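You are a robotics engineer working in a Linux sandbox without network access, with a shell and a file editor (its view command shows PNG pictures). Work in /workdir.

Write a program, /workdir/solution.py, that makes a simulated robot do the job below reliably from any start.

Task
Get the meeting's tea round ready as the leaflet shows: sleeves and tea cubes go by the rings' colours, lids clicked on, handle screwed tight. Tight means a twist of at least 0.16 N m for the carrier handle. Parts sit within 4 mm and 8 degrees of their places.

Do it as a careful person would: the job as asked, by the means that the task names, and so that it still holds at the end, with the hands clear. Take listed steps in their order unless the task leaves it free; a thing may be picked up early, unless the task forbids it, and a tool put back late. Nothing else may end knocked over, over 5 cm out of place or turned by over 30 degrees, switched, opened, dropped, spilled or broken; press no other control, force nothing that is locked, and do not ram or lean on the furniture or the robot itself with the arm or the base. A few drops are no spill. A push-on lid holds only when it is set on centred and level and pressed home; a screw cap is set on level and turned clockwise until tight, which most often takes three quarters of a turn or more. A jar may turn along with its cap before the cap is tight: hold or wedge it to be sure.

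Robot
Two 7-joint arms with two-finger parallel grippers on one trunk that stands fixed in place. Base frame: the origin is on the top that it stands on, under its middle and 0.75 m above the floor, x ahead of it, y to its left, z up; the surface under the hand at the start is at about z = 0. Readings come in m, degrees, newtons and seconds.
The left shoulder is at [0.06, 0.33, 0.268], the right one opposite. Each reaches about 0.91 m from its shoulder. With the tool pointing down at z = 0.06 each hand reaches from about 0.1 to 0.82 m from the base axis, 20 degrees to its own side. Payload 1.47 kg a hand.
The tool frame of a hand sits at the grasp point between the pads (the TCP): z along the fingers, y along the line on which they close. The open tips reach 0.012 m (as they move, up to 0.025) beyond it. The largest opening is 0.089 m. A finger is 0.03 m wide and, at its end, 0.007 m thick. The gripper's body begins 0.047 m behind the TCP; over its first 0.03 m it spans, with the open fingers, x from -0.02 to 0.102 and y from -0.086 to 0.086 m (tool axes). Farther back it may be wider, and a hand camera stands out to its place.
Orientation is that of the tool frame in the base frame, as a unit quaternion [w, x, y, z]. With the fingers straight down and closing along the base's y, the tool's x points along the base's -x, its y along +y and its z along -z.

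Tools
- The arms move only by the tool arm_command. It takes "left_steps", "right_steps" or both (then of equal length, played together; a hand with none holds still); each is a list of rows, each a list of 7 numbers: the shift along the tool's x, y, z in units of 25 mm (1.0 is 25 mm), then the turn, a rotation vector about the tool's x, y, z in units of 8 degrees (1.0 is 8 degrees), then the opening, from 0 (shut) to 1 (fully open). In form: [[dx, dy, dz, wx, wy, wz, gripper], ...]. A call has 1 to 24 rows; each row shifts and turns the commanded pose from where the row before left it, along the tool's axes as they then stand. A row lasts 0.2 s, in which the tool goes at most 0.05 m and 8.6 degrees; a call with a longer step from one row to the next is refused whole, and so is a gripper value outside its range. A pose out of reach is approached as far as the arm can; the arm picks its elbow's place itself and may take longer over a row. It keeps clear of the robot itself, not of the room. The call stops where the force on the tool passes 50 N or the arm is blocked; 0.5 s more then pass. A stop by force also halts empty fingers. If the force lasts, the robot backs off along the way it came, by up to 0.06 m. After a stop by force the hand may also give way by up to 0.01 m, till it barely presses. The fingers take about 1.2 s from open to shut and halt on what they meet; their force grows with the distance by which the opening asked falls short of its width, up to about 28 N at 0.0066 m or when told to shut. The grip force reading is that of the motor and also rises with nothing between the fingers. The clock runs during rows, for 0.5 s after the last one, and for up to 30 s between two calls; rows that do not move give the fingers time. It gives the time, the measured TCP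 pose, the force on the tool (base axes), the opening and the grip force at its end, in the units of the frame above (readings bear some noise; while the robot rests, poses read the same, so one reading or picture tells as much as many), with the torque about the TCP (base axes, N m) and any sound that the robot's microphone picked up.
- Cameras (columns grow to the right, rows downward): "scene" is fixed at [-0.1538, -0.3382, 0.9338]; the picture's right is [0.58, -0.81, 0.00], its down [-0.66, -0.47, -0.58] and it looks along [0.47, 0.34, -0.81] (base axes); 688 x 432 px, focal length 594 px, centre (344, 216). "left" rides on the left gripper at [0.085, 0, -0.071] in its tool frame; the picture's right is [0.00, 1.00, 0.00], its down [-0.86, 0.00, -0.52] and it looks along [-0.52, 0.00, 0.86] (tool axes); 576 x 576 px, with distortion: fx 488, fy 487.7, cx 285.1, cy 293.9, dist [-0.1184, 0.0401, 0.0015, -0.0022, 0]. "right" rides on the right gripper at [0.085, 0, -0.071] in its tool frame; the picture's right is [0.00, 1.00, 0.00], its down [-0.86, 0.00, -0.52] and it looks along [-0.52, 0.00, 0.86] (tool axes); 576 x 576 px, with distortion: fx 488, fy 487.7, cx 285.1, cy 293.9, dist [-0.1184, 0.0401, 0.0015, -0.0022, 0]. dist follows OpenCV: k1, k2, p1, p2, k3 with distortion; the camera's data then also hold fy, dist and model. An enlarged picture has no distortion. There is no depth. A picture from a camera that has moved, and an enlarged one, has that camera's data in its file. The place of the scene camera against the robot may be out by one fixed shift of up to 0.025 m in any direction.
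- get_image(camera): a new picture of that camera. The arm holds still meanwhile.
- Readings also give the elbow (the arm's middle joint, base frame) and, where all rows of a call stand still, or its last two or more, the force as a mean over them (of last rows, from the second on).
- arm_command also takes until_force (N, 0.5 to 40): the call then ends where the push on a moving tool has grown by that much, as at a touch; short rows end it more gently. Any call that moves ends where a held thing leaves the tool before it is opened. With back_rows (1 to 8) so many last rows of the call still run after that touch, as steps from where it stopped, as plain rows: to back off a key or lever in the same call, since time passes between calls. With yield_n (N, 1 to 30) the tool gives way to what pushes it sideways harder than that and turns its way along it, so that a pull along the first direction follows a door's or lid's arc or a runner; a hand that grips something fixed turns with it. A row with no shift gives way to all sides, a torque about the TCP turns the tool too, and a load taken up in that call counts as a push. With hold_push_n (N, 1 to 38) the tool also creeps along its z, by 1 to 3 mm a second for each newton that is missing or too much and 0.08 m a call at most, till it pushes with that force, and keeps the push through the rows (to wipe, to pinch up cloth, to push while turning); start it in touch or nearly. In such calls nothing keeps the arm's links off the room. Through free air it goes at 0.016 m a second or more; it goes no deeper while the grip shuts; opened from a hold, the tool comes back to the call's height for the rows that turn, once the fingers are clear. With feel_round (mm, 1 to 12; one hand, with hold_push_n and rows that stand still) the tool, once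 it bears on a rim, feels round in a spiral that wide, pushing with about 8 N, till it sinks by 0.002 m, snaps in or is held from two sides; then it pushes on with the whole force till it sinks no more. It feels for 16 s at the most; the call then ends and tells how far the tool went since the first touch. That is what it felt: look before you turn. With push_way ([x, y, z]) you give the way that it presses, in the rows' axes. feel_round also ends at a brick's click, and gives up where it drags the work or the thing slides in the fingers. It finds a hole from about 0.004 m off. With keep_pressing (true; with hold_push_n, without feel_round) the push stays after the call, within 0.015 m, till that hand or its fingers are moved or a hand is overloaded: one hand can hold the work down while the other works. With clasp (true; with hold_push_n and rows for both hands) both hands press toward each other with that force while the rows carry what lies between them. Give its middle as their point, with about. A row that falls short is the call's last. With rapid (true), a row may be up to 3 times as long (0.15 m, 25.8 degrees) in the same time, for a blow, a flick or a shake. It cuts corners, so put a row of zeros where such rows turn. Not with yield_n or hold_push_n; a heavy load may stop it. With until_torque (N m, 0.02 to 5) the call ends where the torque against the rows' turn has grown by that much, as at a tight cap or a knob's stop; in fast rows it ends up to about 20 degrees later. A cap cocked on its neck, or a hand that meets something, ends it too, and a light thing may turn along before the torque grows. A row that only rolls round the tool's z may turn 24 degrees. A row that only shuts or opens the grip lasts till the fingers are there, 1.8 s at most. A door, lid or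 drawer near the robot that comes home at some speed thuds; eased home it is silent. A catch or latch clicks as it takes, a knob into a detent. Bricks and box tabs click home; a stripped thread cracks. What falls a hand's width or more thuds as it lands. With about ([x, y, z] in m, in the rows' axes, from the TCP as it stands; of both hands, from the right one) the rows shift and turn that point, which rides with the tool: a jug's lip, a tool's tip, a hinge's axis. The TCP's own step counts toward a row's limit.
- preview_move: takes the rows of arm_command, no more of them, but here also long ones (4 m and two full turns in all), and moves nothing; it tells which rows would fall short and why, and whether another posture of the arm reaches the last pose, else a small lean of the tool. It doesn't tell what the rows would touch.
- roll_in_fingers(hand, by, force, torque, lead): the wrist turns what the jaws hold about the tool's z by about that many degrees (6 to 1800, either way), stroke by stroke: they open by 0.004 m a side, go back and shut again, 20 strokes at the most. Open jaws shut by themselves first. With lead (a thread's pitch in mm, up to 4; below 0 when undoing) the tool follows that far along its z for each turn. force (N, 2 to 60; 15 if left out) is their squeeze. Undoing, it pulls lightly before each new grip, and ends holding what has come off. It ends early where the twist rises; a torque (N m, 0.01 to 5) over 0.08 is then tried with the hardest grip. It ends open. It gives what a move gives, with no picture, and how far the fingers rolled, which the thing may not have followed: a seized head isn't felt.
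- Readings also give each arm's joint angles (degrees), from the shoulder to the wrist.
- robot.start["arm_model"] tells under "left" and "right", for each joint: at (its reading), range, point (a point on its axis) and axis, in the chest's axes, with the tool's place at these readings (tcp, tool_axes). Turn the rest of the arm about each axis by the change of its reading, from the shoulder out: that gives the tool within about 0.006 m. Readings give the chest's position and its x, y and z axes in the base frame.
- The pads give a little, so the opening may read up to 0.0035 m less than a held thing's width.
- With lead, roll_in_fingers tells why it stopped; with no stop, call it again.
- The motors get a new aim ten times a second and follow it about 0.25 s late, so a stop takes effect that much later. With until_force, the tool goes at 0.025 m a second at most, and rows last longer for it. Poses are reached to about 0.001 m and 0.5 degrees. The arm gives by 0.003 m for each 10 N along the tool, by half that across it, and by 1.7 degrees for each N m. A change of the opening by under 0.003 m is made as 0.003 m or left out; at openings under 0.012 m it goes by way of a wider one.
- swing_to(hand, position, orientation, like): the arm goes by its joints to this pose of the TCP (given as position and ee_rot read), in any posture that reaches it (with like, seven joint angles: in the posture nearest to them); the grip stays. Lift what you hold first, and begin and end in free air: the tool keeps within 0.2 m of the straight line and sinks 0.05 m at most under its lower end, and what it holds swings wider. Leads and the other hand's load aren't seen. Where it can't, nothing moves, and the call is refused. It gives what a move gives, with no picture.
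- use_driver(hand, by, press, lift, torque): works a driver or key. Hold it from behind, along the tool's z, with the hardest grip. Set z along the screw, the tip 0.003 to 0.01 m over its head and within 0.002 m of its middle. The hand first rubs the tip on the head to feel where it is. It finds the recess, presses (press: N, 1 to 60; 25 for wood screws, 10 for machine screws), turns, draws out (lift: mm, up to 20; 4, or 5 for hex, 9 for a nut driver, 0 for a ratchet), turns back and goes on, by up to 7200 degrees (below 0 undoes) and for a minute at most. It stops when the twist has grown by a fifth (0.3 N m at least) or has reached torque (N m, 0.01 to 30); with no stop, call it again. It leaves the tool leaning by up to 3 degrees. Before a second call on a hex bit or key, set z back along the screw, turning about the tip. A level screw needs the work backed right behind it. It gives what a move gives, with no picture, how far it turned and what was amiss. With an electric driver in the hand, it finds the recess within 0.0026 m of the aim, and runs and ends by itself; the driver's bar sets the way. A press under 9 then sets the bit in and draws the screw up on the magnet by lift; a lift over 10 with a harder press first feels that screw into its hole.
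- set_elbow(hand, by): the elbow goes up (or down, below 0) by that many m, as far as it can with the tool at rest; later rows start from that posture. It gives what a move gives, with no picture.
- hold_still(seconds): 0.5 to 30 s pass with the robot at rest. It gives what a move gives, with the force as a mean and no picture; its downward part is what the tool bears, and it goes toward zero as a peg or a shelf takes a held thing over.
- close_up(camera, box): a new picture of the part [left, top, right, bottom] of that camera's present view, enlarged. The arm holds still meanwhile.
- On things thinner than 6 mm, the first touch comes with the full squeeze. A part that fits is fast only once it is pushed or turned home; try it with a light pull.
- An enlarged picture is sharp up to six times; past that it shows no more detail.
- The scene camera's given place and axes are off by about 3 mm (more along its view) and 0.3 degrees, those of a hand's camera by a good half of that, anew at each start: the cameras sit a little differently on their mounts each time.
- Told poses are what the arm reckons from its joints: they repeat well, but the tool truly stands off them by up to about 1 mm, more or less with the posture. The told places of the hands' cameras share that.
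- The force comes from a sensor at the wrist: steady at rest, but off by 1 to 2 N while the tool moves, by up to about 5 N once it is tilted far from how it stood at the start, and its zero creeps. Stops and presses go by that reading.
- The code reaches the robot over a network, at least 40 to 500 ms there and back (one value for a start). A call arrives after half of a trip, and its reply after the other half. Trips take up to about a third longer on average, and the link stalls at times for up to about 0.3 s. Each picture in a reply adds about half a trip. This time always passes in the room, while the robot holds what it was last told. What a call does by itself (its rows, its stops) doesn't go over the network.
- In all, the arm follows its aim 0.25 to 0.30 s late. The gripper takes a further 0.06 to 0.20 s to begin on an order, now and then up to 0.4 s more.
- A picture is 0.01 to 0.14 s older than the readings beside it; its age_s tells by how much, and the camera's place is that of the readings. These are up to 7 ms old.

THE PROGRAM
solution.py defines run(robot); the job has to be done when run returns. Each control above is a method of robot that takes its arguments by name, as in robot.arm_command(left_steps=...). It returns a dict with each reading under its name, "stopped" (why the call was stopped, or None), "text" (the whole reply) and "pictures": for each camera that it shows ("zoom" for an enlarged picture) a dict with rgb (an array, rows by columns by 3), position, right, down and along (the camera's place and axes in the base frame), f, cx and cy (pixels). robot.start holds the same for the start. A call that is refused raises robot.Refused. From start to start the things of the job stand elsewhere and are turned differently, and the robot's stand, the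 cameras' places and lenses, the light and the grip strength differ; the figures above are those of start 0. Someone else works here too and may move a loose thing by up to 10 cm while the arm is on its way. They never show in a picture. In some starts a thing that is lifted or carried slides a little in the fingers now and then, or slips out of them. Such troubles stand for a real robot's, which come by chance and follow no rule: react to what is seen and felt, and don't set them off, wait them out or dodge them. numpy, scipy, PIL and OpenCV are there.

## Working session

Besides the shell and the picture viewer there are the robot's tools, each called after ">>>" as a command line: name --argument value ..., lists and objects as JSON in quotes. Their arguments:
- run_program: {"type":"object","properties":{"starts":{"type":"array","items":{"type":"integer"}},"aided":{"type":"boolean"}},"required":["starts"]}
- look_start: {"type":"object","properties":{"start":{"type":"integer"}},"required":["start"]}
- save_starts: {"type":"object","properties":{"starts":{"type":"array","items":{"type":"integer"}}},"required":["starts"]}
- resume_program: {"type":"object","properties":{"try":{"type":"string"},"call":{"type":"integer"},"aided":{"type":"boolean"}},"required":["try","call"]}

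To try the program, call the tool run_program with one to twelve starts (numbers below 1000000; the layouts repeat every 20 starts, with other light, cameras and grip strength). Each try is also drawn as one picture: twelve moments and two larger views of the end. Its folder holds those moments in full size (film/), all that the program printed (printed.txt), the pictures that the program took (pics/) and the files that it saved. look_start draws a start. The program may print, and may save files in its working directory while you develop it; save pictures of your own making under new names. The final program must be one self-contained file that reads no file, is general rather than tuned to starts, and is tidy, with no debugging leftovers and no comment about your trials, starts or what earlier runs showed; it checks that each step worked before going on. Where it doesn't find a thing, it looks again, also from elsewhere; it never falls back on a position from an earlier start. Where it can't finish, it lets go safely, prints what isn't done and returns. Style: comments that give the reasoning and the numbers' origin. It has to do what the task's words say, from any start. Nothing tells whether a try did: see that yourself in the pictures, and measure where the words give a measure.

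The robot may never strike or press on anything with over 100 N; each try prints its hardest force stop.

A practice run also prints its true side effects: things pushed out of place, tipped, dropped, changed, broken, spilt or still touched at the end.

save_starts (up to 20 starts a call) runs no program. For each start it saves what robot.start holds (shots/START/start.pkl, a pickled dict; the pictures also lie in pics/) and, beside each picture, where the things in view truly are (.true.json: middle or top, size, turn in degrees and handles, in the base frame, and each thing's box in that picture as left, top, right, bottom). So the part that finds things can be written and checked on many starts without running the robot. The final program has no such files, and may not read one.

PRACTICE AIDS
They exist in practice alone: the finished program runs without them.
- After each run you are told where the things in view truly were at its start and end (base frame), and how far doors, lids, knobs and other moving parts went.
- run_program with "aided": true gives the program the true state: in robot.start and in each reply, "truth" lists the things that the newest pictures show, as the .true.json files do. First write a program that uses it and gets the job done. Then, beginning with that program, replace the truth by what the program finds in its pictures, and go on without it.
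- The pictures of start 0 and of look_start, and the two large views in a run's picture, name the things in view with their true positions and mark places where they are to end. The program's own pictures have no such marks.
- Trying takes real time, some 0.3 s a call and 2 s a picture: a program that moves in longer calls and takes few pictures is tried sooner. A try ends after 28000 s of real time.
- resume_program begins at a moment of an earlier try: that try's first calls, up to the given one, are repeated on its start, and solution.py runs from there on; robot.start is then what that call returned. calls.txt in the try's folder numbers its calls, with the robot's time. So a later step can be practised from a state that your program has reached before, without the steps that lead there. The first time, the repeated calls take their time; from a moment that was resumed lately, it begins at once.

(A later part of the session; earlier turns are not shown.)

```bash
cd /workdir && cat src/e_hand.py src/g_plan.py
```

```text
# --------------------------------------------------------------------------------------- a hand

FULL_OPENING = 0.0888
DOWN = np.diag([1.0, -1.0, -1.0])       # the tool with its fingers down and its camera toward +x
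CAMERA = np.array([85, 0, -71]) * MM    # in the tool frame; it looks 31 degrees toward the fingers


def pointing(yaw, pitch=0.0):
    """The tool's axes with the camera on the side `yaw` and the fingers pitched toward that side."""
    return turn(Z, yaw) @ DOWN @ turn(Y, pitch)


class Slipped(Exception):
    """The thing that was held has left the fingers."""


class Hand:
    """One arm with its gripper and camera. `T`, `opening` and the rest are the latest readings."""

    def __init__(self, robot, side):
        self.robot, self.side, self.sign = robot, side, 1 if side == "left" else -1
        model = robot.start["arm_model"][side]
        chest = pose(robot.start["chest position"], np.array(robot.start["chest axes"]).T)
        self.rest_angles, self.ranges = np.array(model["at"]), np.array(model["range"])
        self.points, self.axes = apply(chest, model["point"]), unit(np.array(model["axis"]) @ chest[:3, :3].T)
        self.rest = chest @ pose(model["tcp"], Rotation.from_matrix(np.array(model["tool_axes"]).T).as_matrix())
        self.base = self.points[0] * (1, 1, 0)
        self.mount, self.gains = np.eye(4), np.ones(3)
        self.heard = ""             # the sounds since this was last cleared
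        self.note(robot.start)
        self.asked, self.gripping = self.opening, False

    def note(self, reply):
        w, *xyz = reply[f"{self.side}_ee_rot"]
        self.T = pose(reply[f"{self.side}_position"], Rotation.from_quat([*xyz, w]).as_matrix())
        self.opening = reply[f"{self.side}_width"]
        self.force = np.array(reply[f"{self.side}_force"])
        self.joints = np.array(reply[f"{self.side}_joint angles"])
        self.stop = reply.get("stopped") or ""
        self.heard += reply.get("heard") or ""
        return reply

    # Kinematics

    def forward(self, joints):
        """The tool's pose, and a point on each joint's axis with that axis."""
        moved, points, axes = np.eye(4), [], []
        for point, axis, angle in zip(self.points, self.axes, np.radians(joints - self.rest_angles)):
            points.append(apply(moved, point))
            axes.append(moved[:3, :3] @ axis)
            R = from_rotvec(axis * angle)
            moved = moved @ pose(point - R @ point, R)
        return moved @ self.rest, np.array(points), np.array(axes)

    def roll(self, T):
        """Which side the camera is on, counted from straight away from the arm's base. The last
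        joint ends just short of +-180 degrees of it."""
        upright = turn_onto(T[:3, 2], -Z) @ T[:3, 0]
        return wrap(heading(upright) - heading(T[:3, 3] - self.base))

    def posture(self, T, spare=4.0):
        """Joint angles, elbow up, that put the tool at T with degrees to spare; None if none do."""
        joints = np.array([-self.sign * heading(T[:3, 3] - self.base), 0, 0, 120, 0, 60, self.sign * self.roll(T)])
        low, high = self.ranges[:, 0] + spare, self.ranges[:, 1] - spare
        for _ in range(30):
            now, points, axes = self.forward(joints)
            # A quarter of a metre, about the hand's length, weighs turns against shifts.
            error = np.r_[T[:3, 3] - now[:3, 3], 0.25 * cv2.Rodrigues(T[:3, :3] @ now[:3, :3].T)[0][:, 0]]
            if length(error) < 1 * MM:
                return joints
            J = np.vstack([np.cross(axes, now[:3, 3] - points).T, 0.25 * axes.T])
            for _ in range(2):
                step = np.degrees(J.T @ np.linalg.solve(J @ J.T + 1e-4 * np.eye(6), error))
                J[:, ((joints <= low) & (step < 0)) | ((joints >= high) & (step > 0))] = 0
            joints = np.clip(joints + step * min(1, 25 / max(np.abs(step).max(), 1e-9)), low, high)
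        return None

    def way(self, start, goal, pace=0.04):
        """Poses from start to goal, each a row apart: straight, but bent round the arm's own base,
        and rolling the way that keeps the last joint in its range."""
        ends = start, goal
        leans = [rotvec(turn_onto(-Z, T[:3, 2])) for T in ends]
        rolls = [self.roll(T) for T in ends]
        nearest = min(0.24, *(length((T[:3, 3] - self.base)[:2]) for T in ends))

        def at(share):
            p = start[:3, 3] + share * (goal[:3, 3] - start[:3, 3]) - self.base
            p[:2] *= max(1, nearest / length(p[:2]))
            yaw = heading(p) + rolls[0] + share * (rolls[1] - rolls[0])
            return pose(self.base + p, from_rotvec(leans[0] + share * (leans[1] - leans[0])) @ pointing(yaw))

        count = 1
        while True:
            poses = [at(k / count) for k in range(count + 1)]
            steps = [inverse(a) @ b for a, b in zip(poses, poses[1:])]
            longest = max(max(length(s[:3, 3]) / pace, np.degrees(length(rotvec(s[:3, :3]))) / 8.2) for s in steps)
            if longest <= 1:
                return poses[1:]
            count = max(count + 1, int(count * longest))

    # Moves

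    def rows(self, poses):
        steps = [inverse(a) @ b for a, b in zip([self.T] + poses, poses)]
        return [[*map(float, step[:3, 3] / (25 * MM)), *map(float, np.degrees(rotvec(step[:3, :3])) / 8),
                 float(np.clip(self.asked / FULL_OPENING, 0, 1))] for step in steps]

    def command(self, poses, **options):
        """Run through the poses. A grip asks for 4 mm less than the thing's width at least, so
        fingers that come within 1.5 mm of what was asked hold nothing."""
        self.note(self.robot.arm_command(**{f"{self.side}_steps": self.rows(poses)}, **options))
        if self.gripping and self.opening < self.asked + 1.5 * MM:
            self.gripping = False
            raise Slipped

    def can_follow(self, goals):
        """Whether the arm can go through these goals from where it is, by its own reckoning."""
        poses = []
        for start, goal in zip([self.T] + goals, goals):
            poses += self.way(start, goal)[::-1][::4][:5][::-1]
        reply = self.robot.preview_move(**{f"{self.side}_steps": self.rows(poses[:24])})
        return "every row is in reach" in reply["text"]

    def move(self, goal, pace=0.04, **options):
        """Go to the goal; False if a touch or a block stopped the hand on the way."""
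        for _ in range(12):
            poses = self.way(self.T, goal, pace)
            self.command(poses[:24], **options)
            if "left the tool" in self.stop:
                self.command(2 * [self.T])      # the fingers get the time to show whether that is so
            elif self.stop or len(poses) <= 24:
                return not self.stop
        return False

    def feel(self, goal, force, pace=0.002):
        """Go toward the goal till the hand touches something, by default at 10 mm a second. The
        force reads up to 2 N off while it moves, so a touch has to stop it twice at one place."""
        stopped_at = np.full(3, np.inf)
        for _ in range(6):
            if self.move(goal, pace, until_force=force) or length(self.T[:3, 3] - stopped_at) < 1.5 * MM:
                return
            stopped_at, pace = self.T[:3, 3], min(pace, 0.002)

    def settle(self, goal):
        """Go to the goal, then trim off the millimetre by which a move may miss."""
        for _ in range(4):
            self.command(self.way(self.T, goal)[:22] + 2 * [goal])
            miss = inverse(self.T) @ goal
            if length(miss[:3, 3]) < 0.35 * MM and np.degrees(length(rotvec(miss[:3, :3]))) < 0.3:
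                return

    def press(self, force, **options):
        """Push along the fingers for a good second."""
        self.command(6 * [self.T], hold_push_n=force, **options)

    def drag(self, touch, motion):
        """Press shut fingers on a thing's top, which they meet at about the pose `touch`, and take it
        through a level motion."""
        self.settle(touch @ pose(-45 * MM * Z))
        self.feel(touch @ pose(-5 * MM * Z), 2, pace=0.04)
        self.feel(touch @ pose(3 * MM * Z), 1.5)
        dragged = motion @ self.T
        way = self.way(self.T, dragged, max(1 * MM, length((dragged - self.T)[:3, 3]) / 17))[:18]
        self.command(3 * [self.T] + way + 2 * [dragged], hold_push_n=3, push_way=(-self.T[2, :3]).tolist())
        self.move(self.T @ pose(-50 * MM * Z))

    def set_opening(self, opening, gripping=False):
        self.asked, self.gripping = opening, False
        self.command(2 * [self.T])
        if self.stop:
            self.command(2 * [self.T])
        self.gripping = gripping

    def screw(self, by, torque=None):
        """Roll what the jaws hold down an M8 thread, or up it; gives the degrees rolled."""
        limit = {} if torque is None else {"torque": torque}
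        self.gripping = False
        try:
            reply = self.robot.roll_in_fingers(hand=self.side, by=by, force=25, lead=1.25 * np.sign(by), **limit)
            return abs(self.note(reply)["fingers rolled"])
        except self.robot.Refused:
            self.rest_a_moment()
            return 0

    def rest_a_moment(self):
        self.note(self.robot.hold_still(seconds=0.5))

    def swing(self, T):
        """Go to T by the joints, into the usual posture; False if the arm can't. Only high up in free air."""
        x, y, z, w = map(float, Rotation.from_matrix(T[:3, :3]).as_quat())
        joints = self.posture(T)
        like = {} if joints is None else {"like": joints.tolist()}
        try:
            self.note(self.robot.swing_to(hand=self.side, position=T[:3, 3].tolist(), orientation=[w, x, y, z], **like))
        except self.robot.Refused:
            return False
        return True

    def look(self):
        """A picture, taken once the arm has come to rest."""
        self.rest_a_moment()
        picture = self.robot.get_image(camera=self.side)["pictures"][self.side]
        return View(picture, self.T, self.opening, self.mount, self.gains)


# -------------------------------------------------------------------------------- choosing a grip

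class Grip:
    """How a kind of thing is taken, in mm: its width between the pads, the opening asked for, the
    height on it at which the pads meet it, how far the finger tips reach past that, and how far
    aside of their middle line the pads meet it. A thing that is pinched by its wall has that
    wall's radius, and the slant that it takes between the pads. sides: the ways that the camera
    may face, where the thing isn't round."""

    def __init__(self, width, squeeze, height, depth, aside=0, wall=0, slant=0, sides=None):
        self.width, self.squeeze, self.height, self.depth = width * MM, squeeze * MM, height * MM, depth * MM
        self.aside, self.wall, self.slant, self.sides = aside * MM, wall * MM, slant, sides


# Sleeves and cups dent when squeezed across, so they are pinched by the wall. The tips stay clear
# of the carrier's face (sleeve) and of the sleeve (cup). A cube hangs low in the fingers, to have
# less far to fall. On a lid the tips end a millimetre over its flange, so that they bear on it,
# right over the cup's rim, when it is pressed on.
GRIPS = {"sleeve": Grip(6, 0, 28, 15, wall=27.4, slant=7), "cup": Grip(7, 0, 60, 12, wall=27.3, slant=10.5),
         "cube": Grip(24, 19, 12, 7, sides=(0, 90, 180, 270)), "lid": Grip(52, 46, 17, 9),
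         "card": Grip(4, 0, 46, 18, sides=(90, 270)), "handle": Grip(32, 0, 111, 8)}
# What lies, leans or stands in a tight spot may be taken otherwise: the handle by its shaft, a lid
# across its flange, the card across its edges, and a cube with the pads' outer half. Fingers that
# lean meet a low thing with their lower corners.
SPARE_GRIPS = {"handle": [Grip(18, 0, height, 8) for height in (55, 40, 66, 76)] + [GRIPS["handle"]],
               "cube": [GRIPS["cube"], Grip(24, 19, 12, 9, aside=9, sides=GRIPS["cube"].sides)],
               "lid": [GRIPS["lid"], Grip(65, 59, 3, 4, aside=6), Grip(65, 59, 3, 6)],
               "card": [GRIPS["card"]] + [Grip(56, 50, height, depth, aside, sides=(0, 180)) for height, depth, aside
                                          in ((30, 1, 14.5), (23, 1, 0), (40, 3, 11))]}

# The most that the fingers may be pitched against a thing's axis when it is put into its place.
STEEPEST = {"sleeve": 30, "cup": 30, "cube": 30, "lid": 0, "card": 0, "handle": 0}
HOVER = 70 * MM     # from this far back along the fingers the camera has the thing in its middle


class Plan:
    """A hand, its tool's pose in the thing's frame, how wide it comes, and where the thing goes."""

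    def __init__(self, hand, grip, hold):
        self.hand, self.grip, self.hold = hand, grip, hold
        self.opening = self.goal = None

    def load(self, thing):
        """Points on the held thing, in the tool frame."""
        return apply(inverse(self.hold), thing.shape.skin)


def holds(thing, steepest):
    """Ways to hold the thing, as (grip, tool pose in its frame, cost), with the fingers pitched
    against its axis by `steepest` degrees at most. Only the usual grip serves to put it in place."""
    lean, usual = tilt(thing.T), [GRIPS[thing.kind]]
    grips = SPARE_GRIPS.get(thing.kind, usual) if steepest > STEEPEST[thing.kind] else usual
    pitches = [p for p in (0, 12, 20, 30, 38, 45, 52, 60, 75, 90, 105, 116, 165, 180) if p <= min(steepest, lean + 32)
               and p > lean - 70]
    # Counted from the side from which the pads close along a level line.
    around = np.add.outer((0, 180), (0, -12, 12, -22, 22)).ravel() if 45 < lean < 160 else np.arange(0, 360, 15)
    for (rank, grip), pitch in itertools.product(enumerate(grips), pitches):
        for side, forward, aside, wall, share in itertools.product(
                grip.sides or heading(thing.T[2, :3]) + around, {-pitch, pitch}, {-grip.aside, grip.aside},
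                (-1, 1) if grip.wall else (0,), (1, 0.6, 0.3) if pitch and not grip.aside else (1,)):
            met = pose(grip.height * Z, pointing(side)) @ pose(wall * grip.wall * Y, turn(X, wall * grip.slant))
            back = pose((aside, 0, share * grip.depth - tip_reach(grip.width)))
            yield grip, met @ pose(R=turn(Y, forward)) @ back, 0.5 * rank + 3 * (1 - share) + pitch / 30


def strain(hand, T):
    """How awkward a tool pose is for the arm; infinite where it is plainly out of reach. The
    wrist, 0.25 m behind the TCP, works between 0.17 and 0.7 m from the arm's base, and the robot
    keeps it 0.18 m from the other arm's."""
    lean, roll = angle_between(T[:3, 2], -Z), abs(hand.roll(T))
    wrist = T[:3, 3] - 0.25 * T[:3, 2]
    out, across = length((wrist - hand.base)[:2]), length((wrist - hand.base * (1, -1, 1))[:2])
    if lean > 65 or roll > 155 or not 0.17 < out < 0.70 or across < 0.18:
        return np.inf
    return lean / 12 + (roll / 130) ** 2 + max(0, 0.22 - min(out, across)) / 0.03 + max(0, out - 0.5) / 0.15


def swept(opening):
    """The gripper's boxes, drawn out along the way by which it comes and goes."""
    return gripper_boxes(opening) - np.array([HOVER * Z, 0 * Z])


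def crowding(T, width, opening, cloud, floor):
    """How close the hand at T, shutting from this opening to this width, comes to other things;
    infinite where it would touch them or the floor."""
    points = apply(T, corners(gripper_boxes(width)))
    fingers, rest = points[:32], points[32:]
    if (fingers[:, 2] - floor(fingers)).min() < 0.5 * MM or rest[:, 2].min() < MAT_TOP + 8 * MM:
        return np.inf
    room = gap(swept(opening), apply(inverse(T), cloud))
    return max(0, 12 - room / MM) ** 2 / 20 if room > 1.5 * MM else np.inf


def arm_is_clear(hand, T, cloud):
    """Whether the arm has a posture for T that keeps elbow and wrist, 50 mm thick, off everything."""
    joints = hand.posture(T)
    if joints is None:
        return False
    return all(p[2] > 0.12 and np.linalg.norm(cloud - p, axis=1).min() > 0.075 for p in hand.forward(joints)[1][3:6])


def choose(bench, thing, goals, steepest, receivers=()):
    """The easiest plan that takes the thing from where it is to one of the goals; None if none does.

    receivers: what the thing is put into, which the fingers come close to in any case.
    """
    cloud, goal_cloud = bench.cloud(thing), bench.cloud(thing, *receivers)
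    known = {}

    def reaching(plan):
        hand, T = plan.hand, thing.T @ plan.hold
        # What failed once is put back in the line: the same closing line, and more so the same spot.
        tried = sum((angle_between(S[:3, 1], T[:3, 1]) % 160 < 20) * (1 + (length((S - T)[:3, 3]) < 8 * MM))
                    for S in thing.tries)
        return strain(hand, T) + abs(hand.roll(T) - hand.roll(hand.T)) / 400 + 0.6 * (hand not in bench.working) + tried

    def taking(plan):
        """The pads must be the first to touch. They come with 7 mm of air on either side of the
        thing, or 4 where neighbours are in the way."""
        grip, own, T = plan.grip, plan.load(thing), thing.T @ plan.hold
        cost, plan.opening = min((crowding(T, grip.width, opening, cloud, bench.floor) + extra, opening)
                                 for opening, extra in ((grip.width + 14 * MM, 0), (grip.width + 8 * MM, 1.5)))
        clear = min(gap(gripper_boxes(grip.width + 4 * MM), own), gap(swept(plan.opening), own)) > 0.3 * MM
        return cost if clear else np.inf

    def at_goal(plan, goal):
        hand, T = plan.hand, goal @ plan.hold
        key = hand.side, np.round(T * 40).astype(int).tobytes()
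        if key not in known:
            known[key] = strain(hand, T)
            if known[key] < np.inf:
                known[key] += crowding(T, plan.grip.width, plan.grip.width + 10 * MM, goal_cloud, bench.floor)
        return known[key] + abs(hand.roll(T) - hand.roll(thing.T @ plan.hold)) / 400

    def setting_down(plan):
        """What is to lie is spun about its axis so that the hand comes from above."""
        spin = pose(R=turn(Z, -heading(plan.hold[:3, 2])))
        ends = [goal @ spin if 45 < tilt(goal) < 135 else goal for goal in goals]
        costs = [at_goal(plan, goal) for goal in ends]
        plan.goal = ends[int(np.argmin(costs))]
        return min(costs)

    def feasible(plan):
        hand, grasp, release = plan.hand, thing.T @ plan.hold, plan.goal @ plan.hold
        if not (arm_is_clear(hand, grasp, cloud) and arm_is_clear(hand, release, cloud)):
            return False
        bench.use(hand)
        lifted, over = shifted(grasp, 0.08 * Z), shifted(release, 0.05 * Z)
        return hand.can_follow([grasp @ pose(-HOVER * Z), grasp, lifted, over, release])

    # The costs are added stage by stage, always for the plan that is cheapest so far, which
    # spares most plans the slow stages. One that proves infeasible puts its like further back.
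    stages = [reaching, taking, setting_down]
    ways = list(itertools.product(holds(thing, steepest), bench.hands))
    plans = [Plan(hand, grip, hold) for (grip, hold, _), hand in ways]
    costs, stage, refusals = np.array([cost for (_, _, cost), _ in ways]), np.zeros(len(plans), int), 0
    while costs.min(initial=np.inf) < np.inf and refusals < 40:
        k = int(np.argmin(costs))
        if stage[k] < len(stages):
            costs[k] += stages[stage[k]](plans[k])
            stage[k] += 1
        elif feasible(plans[k]):
            return plans[k]
        else:
            costs += [0.5 * (p.hand is plans[k].hand and p.hold[:3, 2] @ plans[k].hold[:3, 2] > 0.97) for p in plans]
            costs[k] = np.inf
            refusals += 1
    return None


def choose_drag(bench, thing):
    """How shut fingers, pressed on its top, can draw a low thing out of a tight spot: a hand, its
    tool's pose at the touch, and a level shift. None if they can't."""
    cloud, body = bench.cloud(thing), apply(thing.T, thing.shape.skin)
    central = body[np.hypot(*(body - thing.middle)[:, :2].T) < 10 * MM]
    if len(central) == 0 or np.ptp(body[:, 2]) > 50 * MM:
        return None
    top = np.r_[thing.middle[:2], central[:, 2].max()]
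    beside = KDTree(cloud[cloud[:, 2] > body[:, 2].min() + 5 * MM, :2])

    def hindrance(shift):
        """How much of the thing brushes others on the way, and how much it lacks of 40 mm of room at the end."""
        room = np.array([beside.query((body + share * shift)[:, :2])[0] for share in np.linspace(0.2, 1, 9)])
        return 30 * (room < 6 * MM).mean() + max(0, 4 - room[-1].min() / (10 * MM)) + length(shift) / 0.1

    def touching(R):
        tips = corners(gripper_boxes(0)[:2]) @ R.T
        return pose(top - tips[tips[:, 2] < tips[:, 2].min() + 2 * MM].mean(0), R)

    shifts = [turn(Z, a) @ X * far for a in range(0, 360, 15) for far in (0.05, 0.09)]
    shifts = sorted((shift for shift in shifts if bench.floor([top + shift]).all()), key=hindrance)[:8]
    touches = [touching(turn_onto(Z, up) @ pointing(a)) for up in leaning(0, 15, 30) for a in range(0, 360, 30)]
    touches = sorted(itertools.product(bench.hands, touches), key=lambda touch: strain(*touch))
    touches = [(hand, T) for hand, T in touches
               if strain(hand, T) < np.inf and crowding(T, 0, 0, cloud, bench.floor) < np.inf]
    for shift, (hand, T) in itertools.product(shifts, touches[:40]):
        way = [shifted(T, share * shift) for share in np.linspace(0, 1, 7)]
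        if (all(strain(hand, S) + crowding(S, 0, 0, cloud, bench.floor) < np.inf for S in way)
                and arm_is_clear(hand, T, cloud) and arm_is_clear(hand, way[-1], cloud)):
            bench.use(hand)
            if hand.can_follow([T @ pose(-HOVER * Z), T, way[-1]]):
                return hand, T, shift
    return None
```

```bash
cd /workdir && cat src/f_bench.py; cat dev/trace.py
```

```text
# ------------------------------------------------------------------------------------ the bench

class Unfinished(Exception):
    """The job can't be carried on."""


class Blocked(Exception):
    """A hand was stopped where its way should have been free."""


class Astray(Exception):
    """The carrier is no longer where it was."""


# In the carrier's frame as first found: the leaflet, whose foot stands 135 mm behind the stud and
# which leans back by 29 degrees, the mat's near and far edge and half its width, and spots on the
# mat to set things down on. In the base frame: the trunk's foot.
LEAFLET = Block((0, -215, 0), (4, 215, 320)), pose((0.135, 0, -CARRIER_TOP), turn(Y, 29))
MAT = -0.19, 0.12, 0.40
MAT_SPOTS = [(x, side * y, MAT_TOP - CARRIER_TOP) for x in (-0.11, -0.04, 0.03) for y in (0.19, 0.26, 0.33)
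             for side in (-1, 1)]
TRUNK = [(part, np.eye(4)) for part in (Round([(52, 0), (52, 48), (0, 48)], creases=[], walls=[]),
                                        Block((0, -28, 48), (70, 28, 105)), Block((0, -22, 105), (18, 22, 280)))]

# Where a camera is held to look straight down: x, y out from the carrier to the hand's side, and
# the height. From 0.44 m it takes in 0.5 m across. The first four cover the hand's half.
LOOKOUTS = [(0.40, 0.12, 0.44), (0.42, 0.34, 0.44), (0.24, 0.32, 0.44), (0.20, 0.08, 0.44),
            (0.36, -0.03, 0.37), (0.31, 0.22, 0.37), (0.33, 0.46, 0.40), (0.20, -0.04, 0.40), (0.22, 0.50, 0.44)]


class Bench:
    """What is known of the table, the ways to bring that up to date, and safe travel over it."""

    def __init__(self, robot):
        self.hands = [Hand(robot, "left"), Hand(robot, "right")]
        self.working = set(self.hands)      # the hands that are over the table
        self.carrier = self.home = None     # the carrier's pose now, and as first found
        self.fixtures = list(TRUNK)
        self.held = None
        self.things = ([Thing("cup", None) for _ in range(4)] + [Thing("sleeve", c) for c in RING_COLOURS]
                       + [Thing("card", "orange"), Thing("handle", None)]
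                       + [Thing("cube", c) for c in RING_COLOURS] + [Thing("lid", None) for _ in range(4)])

    def bodies(self, *but):
        """All that stands on the table, as (shape, pose)."""
        standing = [t for t in self.things if not t.lost and t is not self.held and t not in but]
        return [(CARRIER, self.carrier)] + self.fixtures + [(t.shape, t.T) for t in standing]

    def occluders(self, *but):
        return [(shape, T) for shape, T in self.bodies(*but) if shape is not HOLDER]

    def cloud(self, *but):
        return np.vstack([apply(T, shape.skin) for shape, T in self.bodies(*but)])

    def floor(self, points):
        """The height of the mat or the table under each point. The mat is loose, hence the margin."""
        x, y, _ = apply(inverse(self.home), points).T
        return MAT_TOP * ((x > MAT[0] - 4 * MM) & (x < MAT[1] + 4 * MM) & (np.abs(y) < MAT[2] + 4 * MM))

    def move_carrier(self, T):
        for placed in self.things:
            if placed.place is not None:
                placed.T = T @ inverse(self.carrier) @ placed.T
        self.carrier = T

    def follow_carrier(self, view, thing):
        """The carrier is loose: take its pose anew from a picture, with this thing in front of it.
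        False if it isn't there."""
        others = self.occluders(thing)[1:] + [(thing.shape, thing.T)]
        score, T = fit_carrier(view, self.carrier, (2, 2, 0.1, 0.1, 0.1, 1), others)
        if score > SEEN:
            self.move_carrier(pose([*T[:2, 3], CARRIER_TOP], turn(Z, heading(T[:3, 0]))))
        return score > SEEN

    # Travel

    def use(self, hand):
        """Only one hand works at a time. The other waits high up beside its own shoulder."""
        for other in self.working - {hand}:
            self.rise(other)
            aside = pose((0.25, other.sign * 0.58, 0.32), pointing(other.sign * 20))
            if not other.swing(aside):
                other.move(aside)
        self.working = {hand} - {None}

    def rise(self, hand):
        """Straight up to where a swing, which may sink by 0.05 m, clears the standing handle."""
        if hand.T[2, 3] < 0.28:
            hand.move(shifted(hand.T, (0.3 - hand.T[2, 3]) * Z))

    def route(self, hand, start, goal, opening, load=None, but=()):
        """Goals that lead up, across and down, with 18 mm of air under the hand and its load
        (points in the tool frame) and about as much beside them."""
        def cells(points):
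            return tuple(np.clip(points[:, :2] / (6 * MM) + 170, 0, 339).astype(int).T)

        heights = np.full((340, 340), MAT_TOP, np.float32)
        cloud = self.cloud(*but)
        np.maximum.at(heights, cells(cloud), cloud[:, 2])
        heights = cv2.dilate(heights, np.ones((5, 5), np.uint8))
        lowest_parts = gripper_boxes(opening)[[0, 1, 4, 5, 10, 12]] / MM     # pads, knuckles, body and camera
        points = np.vstack([Block(*box).skin for box in lowest_parts] + ([] if load is None else [load]))
        needed = 0
        for T in [start] + hand.way(start, goal, 0.015):
            world = apply(T, points)
            under = heights[cells(world)]
            needed = max(needed, T[2, 3] + (under + 18 * MM - world[:, 2]).max())
        up, down = ([shifted(T, (needed - T[2, 3]) * Z)] * int(needed > T[2, 3] + 2 * MM) for T in (start, goal))
        return up + down + [goal]

    def travel(self, hand, goal, load=None):
        self.use(hand)
        for leg in self.route(hand, hand.T, goal, max(hand.asked, hand.opening), load):
            if not hand.move(leg):
                raise Blocked(f"the {hand.side} hand was stopped on its way ({hand.stop})")

    # Looking

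    def lookouts(self, hand):
        middle = 0 if self.home is None else self.home[1, 3]
        return [np.array([x, middle + hand.sign * y, height]) for x, y, height in LOOKOUTS]

    def look_down(self, hand, eye):
        """A picture straight down from there; None if the arm can't get there."""
        self.use(hand)
        self.rise(hand)
        if hand.asked < FULL_OPENING:
            hand.set_opening(FULL_OPENING)      # so that the fingers hide the least
        R = pointing(-hand.sign * 90, 31)
        return hand.look() if hand.swing(pose(eye - R @ CAMERA, R)) else None

    def find_carrier(self, hands):
        loads = [(t.shape, t.place) for t in self.things if t.place is not None]
        for k, hand in itertools.product(range(len(LOOKOUTS)), hands):
            view = self.look_down(hand, self.lookouts(hand)[k])
            found = view and find_carrier(view, loads)
            if found is not None:
                return self.move_carrier(found)
        raise Unfinished("the carrier was not found")

    def calibrate(self, hand):
        """Look at the carrier from four sides, for the camera's mount and colour cast. Gives the
        rings' colours, or None if the pictures don't agree on them or on where the carrier is."""
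        self.use(hand)
        views = []
        for roll in (-130, -45, 45, 130):
            R = pointing(heading(self.carrier[:3, 3] - hand.base) + hand.sign * roll)
            if hand.swing(pose(self.carrier[:3, 3] * (1, 1, 0) + 0.03 * R[:, 0] + 0.21 * Z, R)):
                views.append(hand.look())
        if len(views) < 3:
            return None
        mount, carrier = calibrate(views, self.carrier)
        gains = white_balance(views, carrier)
        for view in views:
            view.adjust(mount, gains)
        rings = [ring_colour(views, carrier, well) for well in CARRIER.WELLS]
        if set(rings) != set(RING_COLOURS) or min(support([view], CARRIER, carrier)[0] for view in views) < SEEN:
            return None
        hand.mount, hand.gains, self.carrier = mount, gains, carrier
        return rings

    def survey(self):
        """Find the carrier, calibrate both cameras on it and find the parts. Gives the rings' colours."""
        self.find_carrier(self.hands)
        self.home, views = self.carrier, []
        for hand in self.hands:
            rings = self.calibrate(hand)
            if rings is None:
                self.find_carrier([hand])
                rings = self.calibrate(hand)
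            if rings is None:
                raise Unfinished("the carrier's rings were not made out")
            views += [self.look_down(hand, eye) for eye in self.lookouts(hand)[:4]]
        self.home = self.carrier
        self.fixtures.append((LEAFLET[0], self.home @ LEAFLET[1]))
        self.search([view for view in views if view])
        return rings

    def search(self, views):
        """Look for all the lost things in these pictures."""
        for name in dict.fromkeys(t.name for t in self.things if t.lost):
            lost = sorted((t for t in self.things if t.lost and t.name == name), key=lambda t: not t.fallen)
            others, allowed = self.occluders(), self.room_for(lost[0])
            found = lost[0].fallen and seated(views, lost[0], self.carrier, others, allowed)
            for thing, (_, T) in zip(lost, found or search(views, lost[0], others, allowed)):
                thing.T, thing.lost = T, False
                if thing.kind == "card" and tilt(T) < 20 and not thing.tries:
                    holder = pose([*T[:2, 3], MAT_TOP], turn(Z, heading(T[:3, 0])))
                    self.fixtures = [f for f in self.fixtures if f[0] is not HOLDER] + [(HOLDER, holder)]

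    def room_for(self, thing):
        """A test of whether the thing's middle may be at a point. Nothing else lies nearer to it
        than its own flank; but a fallen thing may be on or in anything, except its like."""
        if thing.fallen:
            taken = thing.refuted + [t.middle for t in self.things if t.kind == thing.kind and not t.lost]
            taken, room, axes = np.reshape(taken, (-1, 3)), 9 * MM, 3
        else:
            taken = np.vstack([apply(T, shape.skin) for shape, T in self.occluders()])
            room, axes = {"lid": 20, "cup": 15, "sleeve": 15}.get(thing.kind, 4) * MM, 2

        def allowed(point):
            # The mat and 0.16 m round it, but not behind the leaflet's foot.
            x, y, _ = apply(inverse(self.home), point)
            within = point[0] > 0.03 and x < (0.127 if abs(y) < 0.23 else 0.28) and abs(y) < 0.56
            return within and np.linalg.norm((taken - point)[:, :axes], axis=1).min(initial=np.inf) > room

        return allowed

    def find(self, thing):
        """Look for a lost thing from one lookout after another, starting near where it last was.
        One that three pictures don't show may have fallen over. How high a fallen thing lies is
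        told by two pictures."""
        last = self.carrier[:3, 3] if thing.T is None else thing.middle
        spots = sorted(((hand, eye) for hand in self.hands for eye in self.lookouts(hand)),
                       key=lambda spot: length((spot[1] - last)[:2]))
        if thing.fallen:
            hand = spots[0][0]
            aside = 0.05 * np.array([1, hand.sign * (-1) ** thing.failures])
            spots = [(hand, np.r_[last[:2] + side * aside, 0.37]) for side in (1, -1)] + spots
        views = []
        for view in filter(None, (self.look_down(*spot) for spot in spots)):
            views.insert(0, view)
            self.review(view)
            thing.fallen |= len(views) > 3
            if len(views) > 1 or not thing.fallen:
                self.search(views[:2])
            if not thing.lost:
                return True
        return False

    def review(self, view, *but):
        """Mark the loose things as lost that this picture should show well and doesn't."""
        for thing in self.things:
            if thing.lost or thing.place is not None or thing is self.held or thing in but:
                continue
            others = self.occluders(thing)
            if view.sees(apply(thing.T, thing.shape.skin), others).mean() > 0.97:
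                if judge([view], thing, thing.T, others) < SEEN:
                    thing.lost = best_pose([view], thing, nearby(thing), others, 6 * MM)[0] < GONE

    def inspect(self, view, thing, starts, reach=6 * MM, floors=FLOORS):
        """Take the thing's pose from a close picture. If it isn't there, False; it is then lost,
        unless the picture shows where it has been moved to."""
        others = self.occluders(thing)
        score, T = best_pose([view], thing, starts, others, reach, floors)
        thing.lost = score < SEEN
        if thing.lost:
            self.search([view])
            thing.refuted += [thing.middle] * (thing.lost and thing.fallen)
            return False
        _, T = polished([view], thing, score, T, others, floors)
        sunk = self.floor(apply(T, thing.shape.skin)).min() - lowest(thing.shape, T)
        thing.T = shifted(T, max(sunk, 0) * Z)
        return True


def nearby(thing):
    """Poses from which to fit a thing that was seen from afar: its tilt may be well off."""
    if thing.kind == "cube":
        return [thing.T] + cube_poses(thing.middle)
    if tilt(thing.T) > 40:
        return [thing.T]
    level = levelled(thing.T, thing.middle)
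    toppled = [level @ pose(2 * MM * Z, turn(Y, side * 90)) for side in (-1, 1) if thing.kind == "card"]
    return [thing.T, level] + [turned(level, turn_onto(Z, up), thing.middle) for up in leaning(10)] + toppled




# ---- dev tracing (not part of the solution)
import time as _time, pickle as _pickle, functools as _ft, os as _os, json as _json
_S={'truth':None,'clock':0,'t0':_time.time(),'pic':0,'call':0,'prev':0}
def mm(v): return np.round(np.asarray(v)*1000,1).tolist()
def P(*a):
    with open('trace.txt','a') as f: print(f"{_S['clock']:4.0f}",*a,file=f)
_NAME={'sleeve':'sleeve','cup':'small tea cup','cube':'cube','lid':'lid','card':'card','handle':'handle'}
def _tr(thing,T=None):
    T=thing.T if T is None else T
    if T is None: return ''
    m=apply(T,thing.shape.middle); s=f"@{np.round(m*1000).astype(int).tolist()} t{tilt(T):.0f}"
    c=[(length(np.array(u['centre'])-m),u) for u in _S['truth'] or [] if _NAME[thing.kind] in u['name'] and (thing.colour not in RING_COLOURS or thing.colour in u['name'])]
    if c:
        d,u=min(c,key=lambda a:a[0])
        if d<.04 or thing.kind not in('lid',):
            s+=f" err{mm(m-np.array(u['centre']))} tt{u['tilt']}"
            if thing.kind in('cube','card','lid'): s+=f" yaw{wrap(heading(T[:3,0])-u['yaw']+90,{'cube':90,'card':180,'lid':360}[thing.kind]):.0f}"
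    return s.replace(', ',',')
class _Robot:
    def __init__(s,r,n=0): s._r=r; s.start=r.start; s.Refused=r.Refused; s.n=n
    def __getattr__(s,name):
        f=getattr(s._r,name)
        def g(**k):
            s.n+=1
            try: r=f(**k)
            except s._r.Refused as e: P('REFUSED',name,str(e)[:150]); raise
            _S['clock']=r.get('clock',_S['clock']); _S['call']=s.n
            if name=='get_image': _S['truth']=r.get('truth'); _S['pic']=s.n
            if name=='preview_move' and 'every row' not in r['text']: _S['prev']+=1; _S['why']=r['text'].split(': ')[-1][:40]
            h=k.get('hand') or ('left' if 'left_steps' in k else 'right')
            st=(r.get('stopped') or '').split(';')[0].split('): ')[-1]
            if name=='roll_in_fingers' or r.get('heard') or 'feel_round' in k or 'hold_push_n' in k or (st and 'as was asked' not in st):
                P(f"   #{s.n} {name.replace('arm_command','')}",*[f'{a}={b}' for a,b in k.items() if 'steps' not in a and a not in('hand','push_way')],'|',st[:70],*[f'{a}={b}' for a,b in r.items() if a in('heard','fingers rolled','strokes') or 'went since' in a],mm(r[h+'_position']),'w',mm(r[h+'_width']),'F',r[h+'_force'],'M',r[h+'_moment'][2])
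            return r
        return g
def _wrap(owner,name,after,before=None):
    f=getattr(owner,name) if owner else globals()[name]
    @_ft.wraps(f)
    def g(*a,**k):
        if before: before(*a,**k)
        t=_time.process_time(); r=f(*a,**k); _S['cpu']=_time.process_time()-t; after(r,*a,**k); return r
    setattr(owner,name,g) if owner else globals().__setitem__(name,g)
def _bp(r,views,thing,*a,**k):
    if _S.pop('insp',None): P(f"  inspect#{_S['pic']}",thing.name,f"{r[0]:.2f}",_tr(thing,r[1]),'' if r[0]>=SEEN else 'LOST')
def _sup(r,*a,**k): _S['sups']=(_S.get('sups',[])+[round(float(r[0]),2)])[-12:]
_wrap(None,'best_pose',_bp); _wrap(None,'support',_sup)
_wrap(Bench,'inspect',lambda *a,**k:None,lambda *a,**k:_S.__setitem__('insp',1))
def _search(r,b,views,*a,**k):
    new=[t for t in _S['lost'] if not t.lost]
    P(f"search#{_S['pic']} cpu{_S['cpu']:.0f} found",[t.name+_tr(t) for t in new] if len(new)<6 else len(new),'missing',[t.name for t in b.things if t.lost])
_wrap(Bench,'search',_search,lambda b,*a,**k:_S.__setitem__('lost',[x for x in b.things if x.lost]))
def _rev(r,b,*a):
    for t in b.things:
        if t.lost and t not in _S['was']: P(f"  review#{_S['pic']} LOST",t.name,_tr(t))
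_wrap(Bench,'review',_rev,lambda b,*a:_S.__setitem__('was',[x for x in b.things if x.lost]))
def _ch(r,b,t,goals,*a,**k):
    x=f"refused{_S['prev']} ({_S['why']})" if _S['prev'] else ''; _S['prev']=0
    if r is None: P('plan',t.name,'NONE',f"cpu{_S['cpu']:.1f}",x); return
    G=t.T@r.hold; Rr=r.goal@r.hold
    P('plan',t.name,r.hand.side,f"lean{angle_between(G[:3,2],-Z):.0f}/{angle_between(Rr[:3,2],-Z):.0f} roll{r.hand.roll(G):.0f}/{r.hand.roll(Rr):.0f} open{r.opening*1000:.0f} goal{np.round(r.goal[:2,3]*1000).astype(int).tolist()} cpu{_S['cpu']:.1f}",x)
_wrap(None,'choose',_ch)
_wrap(Job,'look_at_load',lambda r,j,t,p:P(f"  load#{_S['pic']}",t.name,_S['sups'][0],max(_S['sups']),_tr(t),'w',mm(p.hand.opening),'moved',mm(inverse(p.hold)[:3,3]-_S['h0'])),lambda j,t,p:(_S.__setitem__('h0',inverse(p.hold)[:3,3]),_S.__setitem__('sups',[])))
_wrap(Job,'aim',lambda r,j,t,*a:P('  aim',mm(r[:2,3]),'carrier',mm(j.bench.carrier[:2,3]),f"{heading(j.bench.carrier[:3,0]):.1f}",_S['sups'][-1]))
_wrap(Job,'enter',lambda r,j,t,p,goal,**k:t.kind=='cube' or P('  enter',r,mm((p.hand.T@inverse(p.hold)-goal)[2,3]),'at',mm((p.hand.T@inverse(p.hold))[:2,3]),'F',p.hand.force.tolist(),'stop' if p.hand.stop else ''))
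_wrap(Job,'put',lambda r,j,t,p,place,*a:P('  =>',t.name,'OK' if r else 'FAILED',f"{misplaced(t,j.bench.carrier@place):.2f}"))
_wrap(Job,'take',lambda r,j,t,*a:None if r else P('  take FAILED',t.name))
_wrap(Bench,'calibrate',lambda r,b,h:P('calib',h.side,r is not None,_S['sups'][-4:],mm(h.mount[:3,3]),mm(b.carrier[:3,3])))
def _look(v,h,*a,**k):
    with open('looks.pkl','ab') as f: _pickle.dump(dict(call=_S['pic'],side=h.side,T=h.T,opening=h.opening,mount=h.mount,gains=h.gains,truth=_S['truth']),f)
_wrap(Hand,'look',_look)
_G=globals()
class _Pk(_pickle.Pickler):
    def persistent_id(s,o):
        if isinstance(o,_Robot): return 'robot'
        if isinstance(o,type) and _G.get(o.__name__) is o: return o.__name__
        if isinstance(o,Grip):
            for k,v in GRIPS.items():
                if v is o: return "grip:"+k
        if isinstance(o,(Round,Block,Carrier)):
            for k,v in _G.items():
                if v is o: return k
class _Un(_pickle.Unpickler):
    def persistent_load(s,k): return _S["robot"] if k=="robot" else GRIPS[k[5:]] if k[:5]=="grip:" else _G[k]
def _save(j,t,*a):
    _os.makedirs('states',exist_ok=True)
    with open(f"states/{_S['call']}.pkl",'wb') as f: _Pk(f).dump(j)
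    P('take',t.name,'call',_S['call'],f"real{_time.time()-_S['t0']:.0f}")
_wrap(Job,'take',lambda *a:None,_save)
_run=run
def run(robot):
    try:
        if 'arm_model' in robot.start and robot.start.get('clock',0)<1: _run(_Robot(robot))
        else:
            path=open('/workdir/dev/resume.txt').read().strip(); n=int(_os.path.basename(path)[:-4])
            _S['robot']=_Robot(robot,n); _S['call']=n
            job=_Un(open(path,'rb')).load(); Job.__init__=lambda s,r:s.__dict__.update(job.__dict__)
            job.rings=list(job.rings); job.robot=_S['robot']; job.__dict__.setdefault('plan',None); job.bench.fixtures=TRUNK+[f for f in job.bench.fixtures if f[0] is HOLDER or f[0].size>.4]
            for k,v in getattr(Bench,'_new',{}).items(): job.bench.__dict__.setdefault(k,v)
            for t in job.bench.things:
                for k,v in vars(Thing(t.kind,t.colour)).items(): t.__dict__.setdefault(k,v)
                t.failures=0
            _run(_S['robot'])
    except Exception:
        import traceback; P(traceback.format_exc()); raise
    finally:
        import resource
        P(f"END real{_time.time()-_S['t0']:.0f} cpu{_time.process_time():.0f} mem{resource.getrusage(resource.RUSAGE_SELF).ru_maxrss//1024}")
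```

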